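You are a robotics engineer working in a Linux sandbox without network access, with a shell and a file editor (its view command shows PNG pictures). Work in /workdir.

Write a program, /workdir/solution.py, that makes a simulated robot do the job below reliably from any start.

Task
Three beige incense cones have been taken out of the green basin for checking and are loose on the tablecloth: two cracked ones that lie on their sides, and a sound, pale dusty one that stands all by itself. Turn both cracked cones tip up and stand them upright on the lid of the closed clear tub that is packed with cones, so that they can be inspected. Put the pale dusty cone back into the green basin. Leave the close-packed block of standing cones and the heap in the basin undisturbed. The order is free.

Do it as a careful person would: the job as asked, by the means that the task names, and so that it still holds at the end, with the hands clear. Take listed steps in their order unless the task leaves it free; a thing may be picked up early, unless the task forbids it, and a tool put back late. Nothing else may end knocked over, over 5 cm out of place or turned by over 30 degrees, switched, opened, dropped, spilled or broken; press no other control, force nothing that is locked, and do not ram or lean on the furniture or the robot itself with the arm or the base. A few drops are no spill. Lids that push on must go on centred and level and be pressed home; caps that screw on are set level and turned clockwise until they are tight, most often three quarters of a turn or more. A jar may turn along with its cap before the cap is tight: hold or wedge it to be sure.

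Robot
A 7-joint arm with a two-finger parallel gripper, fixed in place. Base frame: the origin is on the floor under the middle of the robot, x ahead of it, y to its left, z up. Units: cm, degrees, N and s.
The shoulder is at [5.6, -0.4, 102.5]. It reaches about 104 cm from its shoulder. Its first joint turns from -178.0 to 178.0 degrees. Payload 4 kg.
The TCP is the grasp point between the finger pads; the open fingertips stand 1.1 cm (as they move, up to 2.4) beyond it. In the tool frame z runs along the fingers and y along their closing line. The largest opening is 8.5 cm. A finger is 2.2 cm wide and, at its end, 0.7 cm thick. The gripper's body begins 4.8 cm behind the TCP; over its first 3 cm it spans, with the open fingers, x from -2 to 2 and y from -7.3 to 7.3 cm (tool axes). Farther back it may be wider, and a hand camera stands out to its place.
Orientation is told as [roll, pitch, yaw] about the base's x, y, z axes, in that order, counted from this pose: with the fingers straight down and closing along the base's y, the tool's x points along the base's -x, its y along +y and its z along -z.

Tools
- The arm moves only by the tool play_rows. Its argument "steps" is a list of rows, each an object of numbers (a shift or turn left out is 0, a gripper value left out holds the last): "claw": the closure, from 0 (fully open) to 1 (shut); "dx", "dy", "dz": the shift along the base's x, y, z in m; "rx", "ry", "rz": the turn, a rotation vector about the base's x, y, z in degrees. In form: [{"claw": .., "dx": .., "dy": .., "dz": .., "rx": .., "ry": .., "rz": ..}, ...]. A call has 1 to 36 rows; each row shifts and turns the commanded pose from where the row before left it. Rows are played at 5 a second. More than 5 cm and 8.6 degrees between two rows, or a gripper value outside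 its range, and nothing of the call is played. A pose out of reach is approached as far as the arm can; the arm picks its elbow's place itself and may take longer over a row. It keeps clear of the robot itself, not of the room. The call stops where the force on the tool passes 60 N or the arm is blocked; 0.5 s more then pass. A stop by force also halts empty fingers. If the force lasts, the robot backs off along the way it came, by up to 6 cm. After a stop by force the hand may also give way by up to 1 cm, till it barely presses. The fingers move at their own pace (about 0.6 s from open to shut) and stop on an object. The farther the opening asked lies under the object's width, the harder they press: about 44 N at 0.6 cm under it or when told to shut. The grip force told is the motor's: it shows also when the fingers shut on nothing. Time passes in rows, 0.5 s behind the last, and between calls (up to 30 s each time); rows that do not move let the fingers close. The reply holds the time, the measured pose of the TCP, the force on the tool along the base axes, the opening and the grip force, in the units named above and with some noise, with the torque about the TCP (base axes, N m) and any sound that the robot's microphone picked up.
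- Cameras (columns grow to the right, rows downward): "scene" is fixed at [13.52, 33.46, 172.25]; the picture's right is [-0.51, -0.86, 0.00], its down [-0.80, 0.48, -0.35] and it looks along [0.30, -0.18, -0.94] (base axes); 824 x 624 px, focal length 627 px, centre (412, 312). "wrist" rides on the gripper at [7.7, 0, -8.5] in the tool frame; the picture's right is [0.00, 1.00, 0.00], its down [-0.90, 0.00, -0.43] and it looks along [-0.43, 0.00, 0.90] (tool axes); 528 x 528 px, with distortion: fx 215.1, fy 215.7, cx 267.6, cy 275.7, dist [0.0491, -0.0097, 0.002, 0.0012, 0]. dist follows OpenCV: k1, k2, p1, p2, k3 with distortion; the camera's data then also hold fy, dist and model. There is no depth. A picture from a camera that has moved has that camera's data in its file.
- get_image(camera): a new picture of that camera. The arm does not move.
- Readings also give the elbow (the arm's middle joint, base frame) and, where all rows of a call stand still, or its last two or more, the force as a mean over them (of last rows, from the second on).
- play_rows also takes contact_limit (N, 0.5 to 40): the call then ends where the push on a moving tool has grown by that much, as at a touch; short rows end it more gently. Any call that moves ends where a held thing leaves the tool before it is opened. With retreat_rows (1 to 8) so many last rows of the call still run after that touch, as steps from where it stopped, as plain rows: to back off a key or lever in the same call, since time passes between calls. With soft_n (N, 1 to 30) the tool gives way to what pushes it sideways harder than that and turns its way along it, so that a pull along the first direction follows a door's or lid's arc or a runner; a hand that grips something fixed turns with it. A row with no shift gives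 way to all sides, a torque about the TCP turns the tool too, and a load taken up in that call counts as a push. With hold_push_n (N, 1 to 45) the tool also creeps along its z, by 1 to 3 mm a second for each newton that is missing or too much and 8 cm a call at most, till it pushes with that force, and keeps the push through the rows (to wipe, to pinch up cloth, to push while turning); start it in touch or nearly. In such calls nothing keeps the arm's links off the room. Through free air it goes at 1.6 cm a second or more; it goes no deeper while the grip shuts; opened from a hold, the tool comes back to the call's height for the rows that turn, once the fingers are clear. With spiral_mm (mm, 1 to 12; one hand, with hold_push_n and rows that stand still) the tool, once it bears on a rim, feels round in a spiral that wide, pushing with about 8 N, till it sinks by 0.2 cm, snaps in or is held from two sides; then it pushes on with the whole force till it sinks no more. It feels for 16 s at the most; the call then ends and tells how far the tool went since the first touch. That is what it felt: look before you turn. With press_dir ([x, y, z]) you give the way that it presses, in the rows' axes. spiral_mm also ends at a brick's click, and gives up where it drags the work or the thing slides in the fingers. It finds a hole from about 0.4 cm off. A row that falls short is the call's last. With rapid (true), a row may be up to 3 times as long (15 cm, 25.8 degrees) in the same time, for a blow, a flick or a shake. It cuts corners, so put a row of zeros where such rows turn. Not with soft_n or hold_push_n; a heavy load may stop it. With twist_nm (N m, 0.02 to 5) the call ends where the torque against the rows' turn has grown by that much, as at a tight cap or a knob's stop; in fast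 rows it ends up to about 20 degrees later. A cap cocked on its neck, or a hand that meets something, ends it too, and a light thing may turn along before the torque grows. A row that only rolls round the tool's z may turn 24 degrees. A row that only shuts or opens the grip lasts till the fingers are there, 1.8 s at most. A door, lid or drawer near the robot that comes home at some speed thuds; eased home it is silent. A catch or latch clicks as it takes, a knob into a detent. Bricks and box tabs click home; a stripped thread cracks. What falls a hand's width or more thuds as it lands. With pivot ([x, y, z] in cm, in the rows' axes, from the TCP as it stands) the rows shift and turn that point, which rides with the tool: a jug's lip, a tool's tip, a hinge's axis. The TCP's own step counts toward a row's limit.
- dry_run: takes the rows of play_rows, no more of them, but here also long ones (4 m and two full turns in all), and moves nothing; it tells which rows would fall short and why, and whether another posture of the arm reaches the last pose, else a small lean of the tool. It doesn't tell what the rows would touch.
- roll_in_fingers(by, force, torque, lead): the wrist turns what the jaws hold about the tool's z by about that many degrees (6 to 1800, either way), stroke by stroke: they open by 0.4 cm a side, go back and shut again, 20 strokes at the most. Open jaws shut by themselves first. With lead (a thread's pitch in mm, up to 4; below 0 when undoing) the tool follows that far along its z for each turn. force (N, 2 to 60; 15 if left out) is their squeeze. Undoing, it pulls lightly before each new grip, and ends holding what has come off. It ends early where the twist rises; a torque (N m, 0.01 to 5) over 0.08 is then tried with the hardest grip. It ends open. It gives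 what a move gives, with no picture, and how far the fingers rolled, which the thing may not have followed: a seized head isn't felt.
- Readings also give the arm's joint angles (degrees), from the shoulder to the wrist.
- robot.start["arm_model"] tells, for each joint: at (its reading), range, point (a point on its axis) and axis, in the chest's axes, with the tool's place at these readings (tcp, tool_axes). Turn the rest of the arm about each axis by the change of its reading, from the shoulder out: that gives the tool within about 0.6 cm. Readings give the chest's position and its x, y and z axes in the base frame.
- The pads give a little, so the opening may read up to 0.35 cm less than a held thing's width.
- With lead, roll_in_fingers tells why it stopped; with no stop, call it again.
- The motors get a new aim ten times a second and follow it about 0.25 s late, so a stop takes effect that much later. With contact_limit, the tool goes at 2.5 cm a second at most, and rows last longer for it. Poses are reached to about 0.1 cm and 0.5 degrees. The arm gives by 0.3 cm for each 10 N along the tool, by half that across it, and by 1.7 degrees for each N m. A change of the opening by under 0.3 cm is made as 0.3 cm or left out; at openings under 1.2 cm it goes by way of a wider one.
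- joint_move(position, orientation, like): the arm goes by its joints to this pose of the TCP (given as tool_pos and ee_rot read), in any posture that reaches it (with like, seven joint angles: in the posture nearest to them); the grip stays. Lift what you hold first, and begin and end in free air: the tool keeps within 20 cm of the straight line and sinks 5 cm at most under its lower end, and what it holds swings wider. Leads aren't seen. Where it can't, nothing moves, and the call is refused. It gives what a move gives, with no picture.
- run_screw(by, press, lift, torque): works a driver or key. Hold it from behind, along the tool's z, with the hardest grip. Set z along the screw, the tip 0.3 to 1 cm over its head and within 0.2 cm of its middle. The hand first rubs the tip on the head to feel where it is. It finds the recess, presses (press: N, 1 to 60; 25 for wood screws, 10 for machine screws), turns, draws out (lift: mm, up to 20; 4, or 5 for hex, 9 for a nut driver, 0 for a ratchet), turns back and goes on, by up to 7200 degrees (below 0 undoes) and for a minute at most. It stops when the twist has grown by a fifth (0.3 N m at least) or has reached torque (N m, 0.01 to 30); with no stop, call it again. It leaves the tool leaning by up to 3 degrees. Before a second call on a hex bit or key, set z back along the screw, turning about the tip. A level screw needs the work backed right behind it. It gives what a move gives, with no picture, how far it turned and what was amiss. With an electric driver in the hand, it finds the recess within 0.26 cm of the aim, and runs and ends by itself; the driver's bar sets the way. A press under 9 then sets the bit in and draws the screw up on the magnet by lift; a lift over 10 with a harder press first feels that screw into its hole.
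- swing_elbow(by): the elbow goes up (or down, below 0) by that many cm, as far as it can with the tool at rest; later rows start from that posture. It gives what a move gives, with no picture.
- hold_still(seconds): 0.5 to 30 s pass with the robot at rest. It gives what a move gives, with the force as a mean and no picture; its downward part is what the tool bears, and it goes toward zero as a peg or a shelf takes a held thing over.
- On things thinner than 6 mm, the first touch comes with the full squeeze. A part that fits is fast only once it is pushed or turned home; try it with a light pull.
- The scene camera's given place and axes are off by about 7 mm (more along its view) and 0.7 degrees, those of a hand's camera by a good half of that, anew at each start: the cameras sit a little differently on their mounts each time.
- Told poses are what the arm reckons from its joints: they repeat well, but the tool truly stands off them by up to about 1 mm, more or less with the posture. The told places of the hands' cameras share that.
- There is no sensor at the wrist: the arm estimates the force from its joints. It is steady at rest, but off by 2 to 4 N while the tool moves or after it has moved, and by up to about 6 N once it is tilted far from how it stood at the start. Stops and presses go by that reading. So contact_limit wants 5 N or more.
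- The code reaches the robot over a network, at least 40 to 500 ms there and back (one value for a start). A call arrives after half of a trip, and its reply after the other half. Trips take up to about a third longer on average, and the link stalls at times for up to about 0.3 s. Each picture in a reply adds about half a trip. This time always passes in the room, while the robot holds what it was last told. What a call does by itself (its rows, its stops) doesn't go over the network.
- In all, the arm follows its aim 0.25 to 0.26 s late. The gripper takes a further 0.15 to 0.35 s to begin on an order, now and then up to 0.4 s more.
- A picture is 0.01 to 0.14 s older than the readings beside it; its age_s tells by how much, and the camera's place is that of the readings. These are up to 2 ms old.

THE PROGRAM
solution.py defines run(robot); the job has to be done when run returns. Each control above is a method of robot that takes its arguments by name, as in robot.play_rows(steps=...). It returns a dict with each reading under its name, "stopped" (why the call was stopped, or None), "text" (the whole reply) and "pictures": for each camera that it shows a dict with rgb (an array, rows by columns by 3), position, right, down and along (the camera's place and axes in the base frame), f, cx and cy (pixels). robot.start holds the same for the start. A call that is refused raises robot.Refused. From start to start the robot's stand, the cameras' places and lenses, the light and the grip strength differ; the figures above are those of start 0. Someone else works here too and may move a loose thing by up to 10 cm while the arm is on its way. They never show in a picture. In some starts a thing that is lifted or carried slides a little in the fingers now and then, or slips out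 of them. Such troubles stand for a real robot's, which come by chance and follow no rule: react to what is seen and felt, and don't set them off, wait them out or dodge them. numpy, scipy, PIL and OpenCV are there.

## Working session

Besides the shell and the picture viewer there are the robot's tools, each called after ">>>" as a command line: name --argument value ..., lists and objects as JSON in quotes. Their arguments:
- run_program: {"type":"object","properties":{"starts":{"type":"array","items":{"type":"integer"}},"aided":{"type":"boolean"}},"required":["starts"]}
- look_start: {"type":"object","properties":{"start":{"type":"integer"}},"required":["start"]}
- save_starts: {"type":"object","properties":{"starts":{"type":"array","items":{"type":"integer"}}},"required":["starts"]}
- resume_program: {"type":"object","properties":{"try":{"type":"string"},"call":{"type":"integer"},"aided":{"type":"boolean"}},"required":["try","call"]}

Start 0 reads:
clock: 0.0
tool_pos: [41.59, 5.75, 108.92]
ee_rot: [0.0, 0.0, 0.0]
force: [0.0, 0.0, 0.0]
moment: [0.0, 0.0, 0.0]
finger_gap: 8.52
gripper_force: 0.0
joint angles: [-47.9, 29.3, -89.8, 89.7, 29.3, 90.2, 138.3]
elbow: [18.6, -15.59, 139.51]
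chest position: [0.0, 0.03, 102.49]
chest axes: [[1.0, 0.0004, 0.0], [-0.0004, 1.0, 0.0], [0.0, 0.0, 1.0]]
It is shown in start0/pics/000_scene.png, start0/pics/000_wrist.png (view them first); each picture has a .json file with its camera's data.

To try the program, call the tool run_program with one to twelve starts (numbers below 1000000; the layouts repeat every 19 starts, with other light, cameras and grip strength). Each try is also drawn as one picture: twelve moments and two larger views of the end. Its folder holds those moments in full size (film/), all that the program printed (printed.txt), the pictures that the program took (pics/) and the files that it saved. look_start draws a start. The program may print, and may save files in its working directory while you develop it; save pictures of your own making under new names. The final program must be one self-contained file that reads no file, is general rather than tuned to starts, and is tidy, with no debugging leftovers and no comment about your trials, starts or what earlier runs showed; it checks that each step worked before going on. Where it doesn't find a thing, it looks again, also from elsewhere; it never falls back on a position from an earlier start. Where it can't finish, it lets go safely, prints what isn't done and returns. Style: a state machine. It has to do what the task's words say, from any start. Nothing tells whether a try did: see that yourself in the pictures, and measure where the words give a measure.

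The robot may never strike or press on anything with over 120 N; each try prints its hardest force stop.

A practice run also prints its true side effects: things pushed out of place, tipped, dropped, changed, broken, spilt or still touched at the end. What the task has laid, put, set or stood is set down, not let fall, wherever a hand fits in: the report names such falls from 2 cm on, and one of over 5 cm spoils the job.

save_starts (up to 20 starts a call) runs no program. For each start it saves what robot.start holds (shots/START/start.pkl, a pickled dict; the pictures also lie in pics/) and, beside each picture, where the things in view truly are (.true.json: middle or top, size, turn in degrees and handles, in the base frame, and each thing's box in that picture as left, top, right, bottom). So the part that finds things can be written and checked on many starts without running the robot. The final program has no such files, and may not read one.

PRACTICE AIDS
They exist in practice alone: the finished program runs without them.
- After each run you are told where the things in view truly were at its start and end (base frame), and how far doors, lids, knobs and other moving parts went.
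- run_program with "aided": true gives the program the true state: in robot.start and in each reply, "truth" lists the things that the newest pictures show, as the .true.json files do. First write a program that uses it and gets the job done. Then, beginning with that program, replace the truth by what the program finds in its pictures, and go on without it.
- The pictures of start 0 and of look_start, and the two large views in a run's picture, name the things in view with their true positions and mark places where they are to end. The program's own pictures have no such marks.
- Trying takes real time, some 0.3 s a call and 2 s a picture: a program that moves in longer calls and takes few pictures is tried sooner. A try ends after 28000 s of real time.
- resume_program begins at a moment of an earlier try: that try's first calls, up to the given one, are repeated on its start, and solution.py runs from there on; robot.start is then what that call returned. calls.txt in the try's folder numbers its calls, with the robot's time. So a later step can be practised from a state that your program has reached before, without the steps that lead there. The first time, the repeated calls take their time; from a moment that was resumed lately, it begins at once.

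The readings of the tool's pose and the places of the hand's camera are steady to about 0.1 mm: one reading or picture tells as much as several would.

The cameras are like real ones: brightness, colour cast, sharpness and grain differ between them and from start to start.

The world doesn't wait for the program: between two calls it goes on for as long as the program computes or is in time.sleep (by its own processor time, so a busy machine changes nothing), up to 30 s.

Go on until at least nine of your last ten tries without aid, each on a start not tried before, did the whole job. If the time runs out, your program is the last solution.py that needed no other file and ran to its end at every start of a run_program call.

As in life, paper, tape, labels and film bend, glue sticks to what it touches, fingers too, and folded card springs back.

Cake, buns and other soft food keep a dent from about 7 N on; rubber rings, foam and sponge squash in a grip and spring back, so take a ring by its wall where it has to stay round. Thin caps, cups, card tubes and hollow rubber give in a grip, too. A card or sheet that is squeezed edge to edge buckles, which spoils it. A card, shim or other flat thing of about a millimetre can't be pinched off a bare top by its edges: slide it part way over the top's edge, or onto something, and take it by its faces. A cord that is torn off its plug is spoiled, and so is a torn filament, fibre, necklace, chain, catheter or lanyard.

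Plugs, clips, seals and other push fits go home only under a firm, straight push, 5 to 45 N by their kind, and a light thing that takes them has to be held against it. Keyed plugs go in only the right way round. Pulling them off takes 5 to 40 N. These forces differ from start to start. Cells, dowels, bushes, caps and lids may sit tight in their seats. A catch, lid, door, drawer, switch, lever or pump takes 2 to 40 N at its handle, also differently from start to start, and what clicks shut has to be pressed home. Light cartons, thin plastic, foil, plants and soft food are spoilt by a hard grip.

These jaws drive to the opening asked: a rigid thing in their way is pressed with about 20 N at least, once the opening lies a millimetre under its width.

```bash
cd /workdir; ls -laR . | head -50; cat start0/pics/*.json; nproc; python3 -V; free -g
```

```text
.:
total 16
drwxr-xr-x  4 agent agent 4096 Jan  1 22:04 .
drwxr-xr-x 22 root  root  4096 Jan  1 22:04 ..
drwxr-xr-x  2 agent agent 4096 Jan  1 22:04 pics
drwxr-xr-x  3 agent agent 4096 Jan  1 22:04 start0

./pics:
total 8
drwxr-xr-x 2 agent agent 4096 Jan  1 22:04 .
drwxr-xr-x 4 agent agent 4096 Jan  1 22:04 ..

./start0:
total 12
drwxr-xr-x 3 agent agent 4096 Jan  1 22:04 .
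drwxr-xr-x 4 agent agent 4096 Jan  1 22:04 ..
drwxr-xr-x 2 agent agent 4096 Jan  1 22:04 pics

./start0/pics:
total 1292
drwxr-xr-x 2 agent agent   4096 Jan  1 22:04 .
drwxr-xr-x 3 agent agent   4096 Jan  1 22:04 ..
-rw-r--r-- 1 agent agent    196 Jan  1  1970 000_scene.json
-rw-r--r-- 1 agent agent 870808 Jan  1  1970 000_scene.png
-rw-r--r-- 1 agent agent    270 Jan  1  1970 000_wrist.json
-rw-r--r-- 1 agent agent 433523 Jan  1  1970 000_wrist.png
{"position": [13.52, 33.46, 172.25], "right": [-0.5138, -0.8579, 0.0], "down": [-0.8022, 0.4804, -0.3545], "along": [0.3041, -0.1821, -0.9351], "f": 627.4, "cx": 412.0, "cy": 312.0, "age_s": 0.13}{"position": [33.93, 5.69, 117.38], "right": [-0.0014, 1.0, -0.0003], "down": [0.9028, 0.0014, 0.4301], "along": [0.4301, 0.0003, -0.9028], "f": 215.1, "cx": 267.6, "cy": 275.7, "fy": 215.7, "dist": [0.0491, -0.0097, 0.002, 0.0012, 0], "model": "radial", "age_s": 0.121}2
Python 3.13.15
               total        used        free      shared  buff/cache   available
Mem:               3           0           3           0           0           3
Swap:              0           0           0
```

View /workdir/start0/pics/000_scene.png

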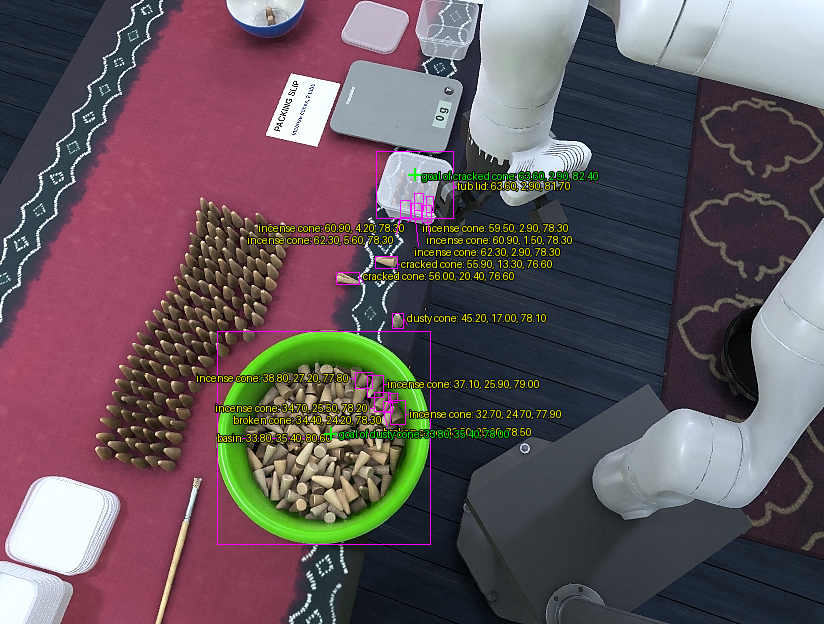

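View /workdir/start0/pics/000_wrist.png

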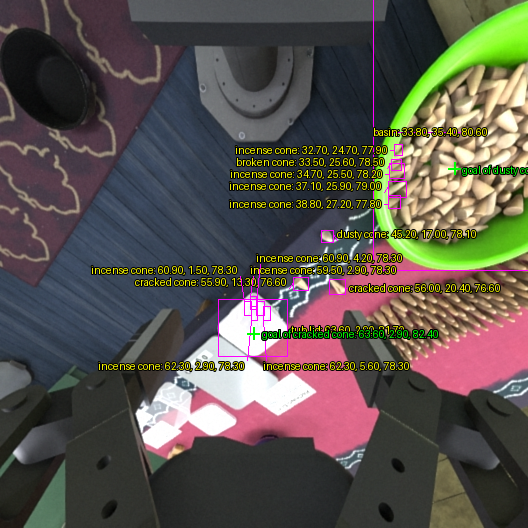

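>>> save_starts --starts '[0,1,2,3,4,5,6,7,8,9,10,11,12,13,14,15,16,17,18,19]'

```text
shots/0: start.pkl, pics/000_scene.true.json, pics/000_wrist.true.json
shots/1: start.pkl, pics/000_scene.true.json, pics/000_wrist.true.json
shots/2: start.pkl, pics/000_scene.true.json, pics/000_wrist.true.json
shots/3: start.pkl, pics/000_scene.true.json, pics/000_wrist.true.json
shots/4: start.pkl, pics/000_scene.true.json, pics/000_wrist.true.json
shots/5: start.pkl, pics/000_scene.true.json, pics/000_wrist.true.json
shots/6: start.pkl, pics/000_scene.true.json, pics/000_wrist.true.json
shots/7: start.pkl, pics/000_scene.true.json, pics/000_wrist.true.json
shots/8: start.pkl, pics/000_scene.true.json, pics/000_wrist.true.json
shots/9: start.pkl, pics/000_scene.true.json, pics/000_wrist.true.json
shots/10: start.pkl, pics/000_scene.true.json, pics/000_wrist.true.json
shots/11: start.pkl, pics/000_scene.true.json, pics/000_wrist.true.json
shots/12: start.pkl, pics/000_scene.true.json, pics/000_wrist.true.json
shots/13: start.pkl, pics/000_scene.true.json, pics/000_wrist.true.json
shots/14: start.pkl, pics/000_scene.true.json, pics/000_wrist.true.json
shots/15: start.pkl, pics/000_scene.true.json, pics/000_wrist.true.json
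shots/16: start.pkl, pics/000_scene.true.json, pics/000_wrist.true.json
shots/17: start.pkl, pics/000_scene.true.json, pics/000_wrist.true.json
shots/18: start.pkl, pics/000_scene.true.json, pics/000_wrist.true.json
shots/19: start.pkl, pics/000_scene.true.json, pics/000_wrist.true.json
```

```bash
cd /workdir; ls -R shots/0; cat shots/0/pics/000_scene.true.json; python3 -c "
import pickle
s=pickle.load(open('shots/0/start.pkl','rb'))
for k,v in s.items():
    if k=='pictures':
        for c,p in v.items(): print(c,{a:(b if a!='rgb' else b.shape) for a,b in p.items()})
    else: print(k,repr(v))
"; pip list 2>/dev/null
```

```text
shots/0:
pics
start.pkl

shots/0/pics:
000_scene.json
000_scene.png
000_scene.true.json
000_wrist.json
000_wrist.png
000_wrist.true.json
{"time_s": 0.0, "things": [{"name": "cracked cone", "centre": [55.9, 13.3, 76.6], "size": [2.1, 2.0, 3.6], "yaw": -44.0, "tilt": 101, "foot_top_z": [75.3, 78.0], "box": [375, 256, 397, 268]}, {"name": "tub lid", "centre": [63.6, 2.9, 81.7], "size": [11.5, 11.5, 0.7], "yaw": -45.0, "tilt": 0, "foot_top_z": [81.4, 82.1], "box": [376, 151, 453, 218]}, {"name": "cracked cone", "centre": [56.0, 20.4, 76.6], "size": [1.9, 1.8, 3.7], "yaw": -71.0, "tilt": 100, "foot_top_z": [75.1, 78.0], "box": [336, 272, 359, 284]}, {"name": "dusty cone", "centre": [45.2, 17.0, 78.1], "size": [1.8, 1.8, 4.1], "yaw": -45.0, "tilt": 0, "foot_top_z": [76.0, 80.1], "box": [392, 313, 403, 328]}, {"name": "basin", "centre": [33.8, 35.4, 80.6], "size": [29.9, 29.9, 9.2], "yaw": -45.0, "tilt": 0, "foot_top_z": [76.0, 85.2], "box": [217, 331, 430, 544]}, {"name": "incense cone", "centre": [59.5, 2.9, 78.3], "size": [1.8, 1.7, 3.9], "yaw": -40.0, "tilt": 0, "foot_top_z": [76.3, 80.2], "box": [422, 205, 431, 222]}, {"name": "incense cone", "centre":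 [37.1, 25.9, 79.0], "size": [1.8, 1.7, 3.7], "yaw": -105.0, "tilt": 68, "foot_top_z": [77.2, 80.8], "box": [367, 375, 383, 397]}, {"name": "broken cone", "centre": [34.4, 24.2, 78.3], "size": [1.1, 1.1, 1.2], "yaw": 89.0, "tilt": 72, "foot_top_z": [77.6, 79.1], "box": [388, 393, 397, 402]}, {"name": "incense cone", "centre": [60.9, 4.2, 78.3], "size": [1.8, 1.7, 3.9], "yaw": 120.0, "tilt": 0, "foot_top_z": [76.3, 80.2], "box": [411, 203, 421, 219]}, {"name": "incense cone", "centre": [60.9, 1.5, 78.3], "size": [1.8, 1.7, 3.9], "yaw": 0.0, "tilt": 0, "foot_top_z": [76.3, 80.2], "box": [426, 196, 433, 212]}, {"name": "broken cone", "centre": [33.5, 25.6, 78.5], "size": [1.1, 1.1, 1.5], "yaw": 35.0, "tilt": 95, "foot_top_z": [77.7, 79.3], "box": [383, 401, 392, 412]}, {"name": "incense cone", "centre": [34.7, 25.5, 78.2], "size": [1.8, 1.7, 3.1], "yaw": -149.0, "tilt": 99, "foot_top_z": [76.8, 79.6], "box": [374, 392, 390, 411]}, {"name": "incense cone", "centre": [62.3, 5.6, 78.3], "size": [1.8, 1.7, 3.9], "yaw": -80.0, "tilt": 0, "foot_top_z": [76.3, 80.2], "box": [400, 200, 410, 217]}, {"name": "incense cone", "centre": [38.8, 27.2, 77.8], "size": [2.1, 2.0, 3.2], "yaw": -174.0, "tilt": 105, "foot_top_z": [76.0, 79.6], "box": [355, 372, 372, 388]}, {"name": "incense cone", "centre": [32.7, 24.7, 77.9], "size": [2.2, 2.1, 4.1], "yaw": 59.0, "tilt": 102, "foot_top_z": [76.0, 79.7], "box": [390, 400, 405, 424]}, {"name": "incense cone", "centre": [62.3, 2.9, 78.3], "size": [1.8, 1.7, 3.9], "yaw": 160.0, "tilt": 0, "foot_top_z": [76.3, 80.2], "box": [414, 193, 423, 210]}]}stopped None
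text 'clock: 0.0\ntool_pos: [41.59, 5.75, 108.92]\nee_rot: [0.0, 0.0, 0.0]\nforce: [0.0, 0.0, 0.0]\nmoment: [0.0, 0.0, 0.0]\nfinger_gap: 8.52\ngripper_force: 0.0\njoint angles: [-47.9, 29.3, -89.8, 89.7, 29.3, 90.2, 138.3]\nelbow: [18.6, -15.59, 139.51]\nchest position: [0.0, 0.03, 102.49]\nchest axes: [[1.0, 0.0004, 0.0], [-0.0004, 1.0, 0.0], [0.0, 0.0, 1.0]]'
clock 0.0
tool_pos [41.59, 5.75, 108.92]
ee_rot [0.0, 0.0, 0.0]
force [0.0, 0.0, 0.0]
moment [0.0, 0.0, 0.0]
finger_gap 8.52
gripper_force 0.0
joint angles [-47.9, 29.3, -89.8, 89.7, 29.3, 90.2, 138.3]
elbow [18.6, -15.59, 139.51]
chest position [0.0, 0.03, 102.49]
chest axes [[1.0, 0.0004, 0.0], [-0.0004, 1.0, 0.0], [0.0, 0.0, 1.0]]
scene {'position': array([ 13.52,  33.46, 172.25]), 'right': array([-0.5138, -0.8579,  0.    ]), 'down': array([-0.8022,  0.4804, -0.3545]), 'along': array([ 0.3041, -0.1821, -0.9351]), 'f': 627.4, 'cx': 412.0, 'cy': 312.0, 'age_s': 0.13, 'rgb': (624, 824, 3)}
wrist {'position': array([ 33.93,   5.69, 117.38]), 'right': array([-1.4e-03,  1.0e+00, -3.0e-04]), 'down': array([0.9028, 0.0014, 0.4301]), 'along': array([ 4.301e-01,  3.000e-04, -9.028e-01]), 'f': 215.1, 'cx': 267.6, 'cy': 275.7, 'fy': 215.7, 'dist': array([ 0.0491, -0.0097,  0.002 ,  0.0012,  0.    ]), 'model': 'radial', 'age_s': 0.121, 'rgb': (528, 528, 3)}
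arm_model {'at': [-47.9, 29.31, -89.79, 89.69, 29.28, 90.2, 138.26], 'range': [[-175.0, 175.0], [-126.0, 126.0], [-175.0, 175.0], [2.0, 145.0], [-175.0, 175.0], [-117.0, 117.0], [-175.0, 175.0]], 'point': [[6.0, 0.0, -12.84], [5.6, -0.36, 0.0], [12.03, -8.43, 18.34], [18.56, -15.66, 37.0], [33.74, -1.36, 37.37], [41.63, 5.71, 37.41], [41.61, 5.72, 20.66]], 'axis': [[0.0, 0.0, 1.0], [0.742, 0.6704, 0.0], [-0.3282, 0.3632, -0.872], [-0.5819, 0.6495, 0.4895], [-0.7459, -0.666, -0.0029], [-0.666, 0.7459, 0.0005], [0.0007, -0.0001, 1.0]], 'slides': [False, False, False, False, False, False, False], 'tcp': [41.6, 5.72, 6.46], 'tool_axes': [[-1.0, -0.0004, 0.0007], [-0.0004, 1.0, 0.0001], [-0.0007, 0.0001, -1.0]]}
```

```bash
cd /workdir; python3 -c "
import pickle,json,cv2,numpy as np
ims=[];ws=[]
for i in range(20):
    s=pickle.load(open(f'shots/{i}/start.pkl','rb'))
    T={}
    print(i,s['tool_pos'],s['ee_rot'],s['chest position'],s['joint angles'],s['pictures']['scene']['position'],s['pictures']['scene']['f'],s['pictures']['scene']['rgb'].shape, s['pictures']['wrist']['f'])
    for t in json.load(open(f'shots/{i}/pics/000_scene.true.json'))['things']:
        if t['name'] not in('incense cone','broken cone'): print('    ',t['name'],t['centre'],t['size'],t['yaw'],t['tilt'],t['foot_top_z'])
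    im=s['pictures']['scene']['rgb'][...,::-1].copy(); cv2.putText(im,str(i),(10,30),0,1,(0,255,255),2); ims.append(cv2.resize(im,(824,624)))
    im=s['pictures']['wrist']['rgb'][...,::-1].copy(); cv2.putText(im,str(i),(10,30),0,1,(0,255,255),2); ws.append(cv2.resize(im,(528,528)))
import os; os.makedirs('v',exist_ok=True)
for k in range(5):
    cv2.imwrite(f'v/s{k}.jpg',np.vstack([np.hstack(ims[4*k:4*k+2]),np.hstack(ims[4*k+2:4*k+4])]))
for k in range(2):
    cv2.imwrite(f'v/w{k}.jpg',np.vstack([np.hstack(ws[9*k+3*j:9*k+3*j+3]) for j in range(3)]))
"; python3 -c "import cv2,scipy,numpy;print(cv2.__version__,scipy.__version__,numpy.__version__)"; python3 -c "import torch"; python3 -c "import sklearn"; python3 -c "import matplotlib"; which gcc
```

```text
0 [41.59, 5.75, 108.92] [0.0, 0.0, 0.0] [0.0, 0.03, 102.49] [-47.9, 29.3, -89.8, 89.7, 29.3, 90.2, 138.3] [ 13.52  33.46 172.25] 627.4 (624, 824, 3) 215.1
     cracked cone [55.9, 13.3, 76.6] [2.1, 2.0, 3.6] -44.0 101 [75.3, 78.0]
     tub lid [63.6, 2.9, 81.7] [11.5, 11.5, 0.7] -45.0 0 [81.4, 82.1]
     cracked cone [56.0, 20.4, 76.6] [1.9, 1.8, 3.7] -71.0 100 [75.1, 78.0]
     dusty cone [45.2, 17.0, 78.1] [1.8, 1.8, 4.1] -45.0 0 [76.0, 80.1]
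     basin [33.8, 35.4, 80.6] [29.9, 29.9, 9.2] -45.0 0 [76.0, 85.2]
1 [32.85, 29.13, 109.14] [0.0, -0.1, 0.0] [0.0, 0.01, 102.49] [47.6, 11.5, 0.6, 85.2, 0.0, 83.4, 133.0] [ 52.19   7.97 175.76] 704.9 (624, 824, 3) 215.1
     cracked cone [55.9, 20.3, 76.6] [2.1, 2.0, 3.6] -44.0 101 [75.3, 78.0]
     tub lid [63.6, 9.9, 81.7] [11.5, 11.5, 0.7] -45.0 0 [81.4, 82.1]
     cracked cone [56.0, 27.5, 76.6] [1.9, 1.8, 3.7] -71.0 100 [75.1, 78.0]
     dusty cone [45.2, 24.1, 78.1] [1.8, 1.8, 4.1] -45.0 0 [76.0, 80.1]
     basin [33.8, 42.5, 80.6] [29.9, 29.9, 9.2] -45.0 0 [76.0, 85.2]
2 [50.03, 23.76, 106.44] [0.0, 0.0, -0.1] [0.0, -0.0, 102.48] [13.5, 28.8, -26.1, 67.9, 12.3, 85.9, 142.3] [ 62.84  48.39 209.43] 857.2 (624, 824, 3) 215.1
     cracked cone [59.4, 16.8, 76.6] [2.1, 2.0, 3.6] -44.0 101 [75.3, 78.0]
     tub lid [67.2, 6.4, 81.7] [11.5, 11.5, 0.7] -45.0 0 [81.4, 82.1]
     cracked cone [59.6, 23.9, 76.6] [1.9, 1.8, 3.7] -71.0 100 [75.1, 78.0]
     dusty cone [48.8, 20.5, 78.1] [1.8, 1.8, 4.1] -45.0 0 [76.0, 80.1]
     basin [37.4, 38.9, 80.6] [29.9, 29.9, 9.2] -45.0 0 [76.0, 85.2]
3 [44.9, -9.79, 112.64] [0.0, 0.0, 0.0] [-0.01, -0.01, 102.48] [10.4, 12.5, 32.6, 79.0, -6.7, 90.4, -158.5] [ 55.13  38.98 175.24] 857.2 (624, 824, 3) 215.1
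     cracked cone [52.4, 16.8, 76.6] [2.1, 2.0, 3.6] -44.0 101 [75.3, 78.0]
     tub lid [60.1, 6.4, 81.7] [11.5, 11.5, 0.7] -45.0 0 [81.4, 82.1]
     cracked cone [52.5, 23.9, 76.6] [1.9, 1.8, 3.7] -71.0 100 [75.1, 78.0]
     dusty cone [41.7, 20.5, 78.1] [1.8, 1.8, 4.1] -45.0 0 [76.0, 80.1]
     basin [30.3, 38.9, 80.6] [29.9, 29.9, 9.2] -45.0 0 [76.0, 85.2]
     packed tub [60.1, 6.4, 78.9] [11.0, 11.0, 5.8] -45.0 0 [76.0, 81.8]
4 [37.09, -6.22, 115.34] [0.0, 0.0, 0.0] [0.01, 0.01, 102.46] [-5.0, 0.2, 6.6, 86.6, 0.0, 93.2, -168.4] [ 57.56  25.64 176.91] 818.3 (624, 824, 3) 215.1
     cracked cone [55.9, 13.2, 76.6] [2.1, 2.0, 3.6] -44.0 101 [75.3, 78.0]
     tub lid [63.6, 2.8, 81.7] [11.5, 11.5, 0.7] -45.0 0 [81.4, 82.1]
     cracked cone [56.0, 20.4, 76.6] [1.9, 1.8, 3.7] -71.0 100 [75.1, 78.0]
     dusty cone [45.3, 17.0, 78.1] [1.8, 1.8, 4.1] -45.0 0 [76.0, 80.1]
     basin [33.9, 35.4, 80.6] [29.9, 29.9, 9.2] -45.0 0 [76.0, 85.2]
5 [43.5, 14.81, 112.26] [0.0, 0.0, 0.1] [0.0, -0.02, 102.47] [-10.3, 16.9, -44.5, 77.4, 11.7, 90.3, 147.2] [ 56.87  50.71 173.44] 830.3 (624, 824, 3) 215.1
     cracked cone [55.9, 20.3, 76.6] [2.1, 2.0, 3.6] -44.0 101 [75.3, 78.0]
     tub lid [63.6, 9.9, 81.7] [11.5, 11.5, 0.7] -45.0 0 [81.4, 82.1]
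     cracked cone [56.0, 27.5, 76.6] [1.9, 1.8, 3.7] -71.0 100 [75.1, 78.0]
     dusty cone [45.2, 24.1, 78.1] [1.8, 1.8, 4.1] -45.0 0 [76.0, 80.1]
     basin [33.8, 42.5, 80.6] [29.9, 29.9, 9.2] -45.0 0 [76.0, 85.2]
     packed tub [63.6, 9.9, 78.9] [11.0, 11.0, 5.8] -45.0 0 [76.0, 81.8]
6 [28.19, 36.32, 109.05] [0.0, 0.0, 0.0] [0.01, -0.01, 102.49] [58.5, 15.6, 0.2, 80.0, 0.0, 84.5, 121.7] [ 77.5   32.05 171.64] 712.0 (624, 824, 3) 215.1
     cracked cone [59.4, 16.8, 76.6] [2.1, 2.0, 3.6] -44.0 101 [75.3, 78.0]
     tub lid [67.2, 6.4, 81.7] [11.5, 11.5, 0.7] -45.0 0 [81.4, 82.1]
     cracked cone [59.6, 23.9, 76.6] [1.9, 1.8, 3.7] -71.0 100 [75.1, 78.0]
     dusty cone [48.8, 20.5, 78.1] [1.8, 1.8, 4.1] -45.0 0 [76.0, 80.1]
     basin [37.4, 38.9, 80.6] [29.9, 29.9, 9.2] -45.0 0 [76.0, 85.2]
7 [36.49, 9.08, 115.91] [0.0, 0.0, 0.0] [-0.01, 0.0, 102.49] [116.1, -17.9, 76.5, 86.7, 17.5, 97.3, 141.9] [ 57.01  27.21 176.34] 712.5 (624, 824, 3) 215.1
     cracked cone [52.4, 16.8, 76.6] [2.1, 2.0, 3.6] -44.0 101 [75.3, 78.0]
     tub lid [60.1, 6.4, 81.7] [11.5, 11.5, 0.7] -45.0 0 [81.4, 82.1]
     cracked cone [52.5, 23.9, 76.6] [1.9, 1.8, 3.7] -71.0 100 [75.1, 78.0]
     dusty cone [41.7, 20.5, 78.1] [1.8, 1.8, 4.1] -45.0 0 [76.0, 80.1]
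     basin [30.3, 38.9, 80.6] [29.9, 29.9, 9.2] -45.0 0 [76.0, 85.2]
8 [48.9, 12.31, 111.87] [-0.1, 0.0, 0.0] [0.01, -0.01, 102.48] [-11.5, 23.8, -45.0, 69.9, 16.7, 92.7, 149.7] [ 30.59  40.14 175.42] 857.2 (624, 824, 3) 215.1
     cracked cone [55.9, 13.2, 76.6] [2.1, 2.0, 3.6] -44.0 101 [75.3, 78.0]
     tub lid [63.6, 2.8, 81.7] [11.5, 11.5, 0.7] -45.0 0 [81.4, 82.1]
     cracked cone [56.0, 20.4, 76.6] [1.9, 1.8, 3.7] -71.0 100 [75.1, 78.0]
     dusty cone [45.3, 17.0, 78.1] [1.8, 1.8, 4.1] -45.0 0 [76.0, 80.1]
     basin [33.9, 35.4, 80.6] [29.9, 29.9, 9.2] -45.0 0 [76.0, 85.2]
     packed tub [63.6, 2.8, 78.9] [11.0, 11.0, 5.8] -45.0 0 [76.0, 81.8]
9 [42.96, 6.74, 114.28] [0.0, 0.0, 0.0] [0.0, 0.0, 102.5] [132.2, -30.7, 83.7, 81.1, 31.1, 100.9, 136.9] [ 11.8   25.25 172.45] 682.8 (624, 824, 3) 215.1
     cracked cone [55.9, 20.3, 76.6] [2.1, 2.0, 3.6] -44.0 101 [75.3, 78.0]
     tub lid [63.6, 9.9, 81.7] [11.5, 11.5, 0.7] -45.0 0 [81.4, 82.1]
     cracked cone [56.0, 27.5, 76.6] [1.9, 1.8, 3.7] -71.0 100 [75.1, 78.0]
     dusty cone [45.3, 24.0, 78.1] [1.8, 1.8, 4.1] -45.0 0 [76.0, 80.1]
     basin [33.9, 42.5, 80.6] [29.9, 29.9, 9.2] -45.0 0 [76.0, 85.2]
     packed tub [63.6, 9.9, 78.9] [11.0, 11.0, 5.8] -45.0 0 [76.0, 81.8]
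10 [24.74, 38.56, 106.24] [0.0, 0.0, 0.0] [0.01, 0.01, 102.45] [64.0, 16.5, 0.1, 83.8, -0.1, 79.7, 116.1] [ 74.32  10.09 172.12] 561.1 (624, 824, 3) 215.1
     cracked cone [59.4, 16.8, 76.6] [2.1, 2.0, 3.6] -44.0 101 [75.3, 78.0]
     tub lid [67.2, 6.4, 81.7] [11.5, 11.5, 0.7] -45.0 0 [81.4, 82.1]
     cracked cone [59.5, 23.9, 76.6] [1.9, 1.8, 3.7] -71.0 100 [75.1, 78.0]
     dusty cone [48.8, 20.5, 78.1] [1.8, 1.8, 4.1] -45.0 0 [76.0, 80.1]
     basin [37.4, 38.9, 80.6] [29.9, 29.9, 9.2] -45.0 0 [76.0, 85.2]
11 [45.03, -9.21, 111.32] [0.0, 0.1, 0.1] [0.0, 0.01, 102.49] [11.8, 12.6, 33.0, 81.4, -6.8, 88.0, -159.1] [ 18.97  22.77 175.93] 597.0 (624, 824, 3) 215.1
     cracked cone [52.4, 16.8, 76.6] [2.1, 2.0, 3.6] -44.0 101 [75.3, 78.0]
     tub lid [60.1, 6.4, 81.7] [11.5, 11.5, 0.7] -45.0 0 [81.4, 82.1]
     cracked cone [52.5, 23.9, 76.6] [1.9, 1.8, 3.7] -71.0 100 [75.1, 78.0]
     dusty cone [41.7, 20.5, 78.1] [1.8, 1.8, 4.1] -45.0 0 [76.0, 80.1]
     basin [30.3, 38.9, 80.6] [29.9, 29.9, 9.2] -45.0 0 [76.0, 85.2]
     packed tub [60.1, 6.4, 78.9] [11.0, 11.0, 5.8] -45.0 0 [76.0, 81.8]
12 [42.37, 12.78, 113.09] [0.0, 0.0, 0.1] [0.01, -0.01, 102.49] [-14.3, 13.9, -44.3, 79.0, 9.6, 90.9, 151.1] [ 62.63  23.39 176.48] 689.4 (624, 824, 3) 215.1
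     cracked cone [55.9, 13.3, 76.6] [2.1, 2.0, 3.6] -44.0 101 [75.3, 78.0]
     tub lid [63.6, 2.9, 81.7] [11.5, 11.5, 0.7] -45.0 0 [81.4, 82.1]
     cracked cone [56.0, 20.4, 76.6] [1.9, 1.8, 3.7] -71.0 100 [75.1, 78.0]
     dusty cone [45.2, 17.0, 78.1] [1.8, 1.8, 4.1] -45.0 0 [76.0, 80.1]
     basin [33.8, 35.4, 80.6] [29.9, 29.9, 9.2] -45.0 0 [76.0, 85.2]
13 [44.82, 10.28, 110.75] [0.0, -0.1, -0.1] [0.01, -0.01, 102.47] [-31.3, 26.6, -73.9, 80.0, 25.5, 91.8, 140.1] [ 50.09  32.82 177.89] 857.2 (624, 824, 3) 215.1
     cracked cone [55.9, 20.3, 76.6] [2.1, 2.0, 3.6] -44.0 101 [75.3, 78.0]
     tub lid [63.6, 9.9, 81.7] [11.5, 11.5, 0.7] -45.0 0 [81.4, 82.1]
     cracked cone [56.0, 27.5, 76.6] [1.9, 1.8, 3.7] -71.0 100 [75.1, 78.0]
     dusty cone [45.2, 24.1, 78.1] [1.8, 1.8, 4.1] -45.0 0 [76.0, 80.1]
     basin [33.8, 42.5, 80.6] [29.9, 29.9, 9.2] -45.0 0 [76.0, 85.2]
     packed tub [63.6, 9.9, 78.9] [11.0, 11.0, 5.8] -45.0 0 [76.0, 81.8]
14 [43.35, 15.4, 110.49] [-0.1, -0.1, 0.1] [-0.0, 0.0, 102.48] [-14.1, 18.9, -51.9, 80.3, 14.8, 87.8, 143.3] [ 54.52  11.13 177.08] 613.2 (624, 824, 3) 215.1
     cracked cone [59.4, 16.8, 76.6] [2.1, 2.0, 3.6] -44.0 101 [75.3, 78.0]
     tub lid [67.2, 6.4, 81.7] [11.5, 11.5, 0.7] -45.0 0 [81.4, 82.1]
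     cracked cone [59.5, 23.9, 76.6] [1.9, 1.8, 3.7] -71.0 100 [75.1, 78.0]
     dusty cone [48.8, 20.5, 78.1] [1.8, 1.8, 4.1] -45.0 0 [76.0, 80.1]
     basin [37.4, 38.9, 80.6] [29.9, 29.9, 9.2] -45.0 0 [76.0, 85.2]
15 [19.55, 40.51, 108.91] [0.0, 0.0, 0.0] [-0.0, -0.01, 102.48] [73.3, 15.7, 2.7, 80.0, -0.8, 84.3, 109.4] [ 57.7   15.12 175.89] 579.4 (624, 824, 3) 215.1
     cracked cone [52.4, 16.8, 76.6] [2.1, 2.0, 3.6] -44.0 101 [75.3, 78.0]
     tub lid [60.1, 6.4, 81.7] [11.5, 11.5, 0.7] -45.0 0 [81.4, 82.1]
     cracked cone [52.5, 23.9, 76.6] [1.9, 1.8, 3.7] -71.0 100 [75.1, 78.0]
     dusty cone [41.7, 20.5, 78.1] [1.8, 1.8, 4.1] -45.0 0 [76.0, 80.1]
     basin [30.3, 38.9, 80.6] [29.9, 29.9, 9.2] -45.0 0 [76.0, 85.2]
16 [29.78, 35.03, 110.18] [0.0, 0.0, 0.1] [-0.01, 0.0, 102.48] [56.6, 15.1, 1.3, 78.6, -0.4, 86.4, 124.7] [ 68.47  20.63 175.27] 604.1 (624, 824, 3) 215.1
     cracked cone [59.4, 16.8, 76.6] [2.1, 2.0, 3.6] -44.0 101 [75.3, 78.0]
     tub lid [67.2, 6.4, 81.7] [11.5, 11.5, 0.7] -45.0 0 [81.4, 82.1]
     cracked cone [59.5, 23.9, 76.6] [1.9, 1.8, 3.7] -71.0 100 [75.1, 78.0]
     dusty cone [48.8, 20.5, 78.1] [1.8, 1.8, 4.1] -45.0 0 [76.0, 80.1]
     basin [37.4, 38.9, 80.6] [29.9, 29.9, 9.2] -45.0 0 [76.0, 85.2]
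17 [42.62, -9.84, 110.73] [0.0, 0.0, -0.2] [-0.01, -0.01, 102.47] [10.2, 9.2, 30.9, 86.1, -4.7, 85.9, -159.5] [ 53.35  25.   177.21] 809.0 (624, 824, 3) 215.1
     cracked cone [52.4, 16.8, 76.6] [2.1, 2.0, 3.6] -44.0 101 [75.3, 78.0]
     tub lid [60.1, 6.4, 81.7] [11.5, 11.5, 0.7] -45.0 0 [81.4, 82.1]
     cracked cone [52.5, 23.9, 76.6] [1.9, 1.8, 3.7] -71.0 100 [75.1, 78.0]
     dusty cone [41.7, 20.5, 78.1] [1.8, 1.8, 4.1] -45.0 0 [76.0, 80.1]
     basin [30.3, 38.9, 80.6] [29.9, 29.9, 9.2] -45.0 0 [76.0, 85.2]
     packed tub [60.1, 6.4, 78.9] [11.0, 11.0, 5.8] -45.0 0 [76.0, 81.8]
18 [33.65, 16.88, 116.87] [0.1, 0.0, 0.0] [-0.01, -0.0, 102.49] [20.2, 1.9, -11.4, 82.2, 0.3, 95.9, 148.4] [ 43.27  18.77 178.24] 613.7 (624, 824, 3) 215.1
     cracked cone [52.4, 16.8, 76.6] [2.1, 2.0, 3.6] -44.0 101 [75.3, 78.0]
     tub lid [60.1, 6.4, 81.7] [11.5, 11.5, 0.7] -45.0 0 [81.4, 82.1]
     cracked cone [52.5, 23.9, 76.6] [1.9, 1.8, 3.7] -71.0 100 [75.1, 78.0]
     dusty cone [41.7, 20.5, 78.1] [1.8, 1.8, 4.1] -45.0 0 [76.0, 80.1]
     basin [30.3, 38.9, 80.6] [29.9, 29.9, 9.2] -45.0 0 [76.0, 85.2]
19 [18.07, 33.02, 111.75] [0.1, -0.1, 0.1] [0.0, -0.01, 102.49] [69.7, 5.0, 0.0, 88.1, 0.0, 86.8, 110.3] [ 38.36  15.98 178.74] 783.8 (624, 824, 3) 215.1
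     cracked cone [55.9, 13.3, 76.6] [2.1, 2.0, 3.6] -44.0 101 [75.3, 78.0]
     tub lid [63.6, 2.9, 81.7] [11.5, 11.5, 0.7] -45.0 0 [81.4, 82.1]
     cracked cone [56.0, 20.4, 76.6] [1.9, 1.8, 3.7] -71.0 100 [75.1, 78.0]
     dusty cone [45.2, 17.0, 78.1] [1.8, 1.8, 4.1] -45.0 0 [76.0, 80.1]
     basin [33.8, 35.4, 80.6] [29.9, 29.9, 9.2] -45.0 0 [76.0, 85.2]
4.12.0 1.16.1 2.3.5Traceback (most recent call last):
  File "<string>", line 1, in <module>
    import torch
ModuleNotFoundError: No module named 'torch'
Traceback (most recent call last):
  File "<string>", line 1, in <module>
    import sklearn
ModuleNotFoundError: No module named 'sklearn'
Traceback (most recent call last):
  File "<string>", line 1, in <module>
    import matplotlib
ModuleNotFoundError: No module named 'matplotlib'
which: no gcc in (/usr/local/sbin:/usr/local/bin:/usr/sbin:/usr/bin:/sbin:/bin)
```

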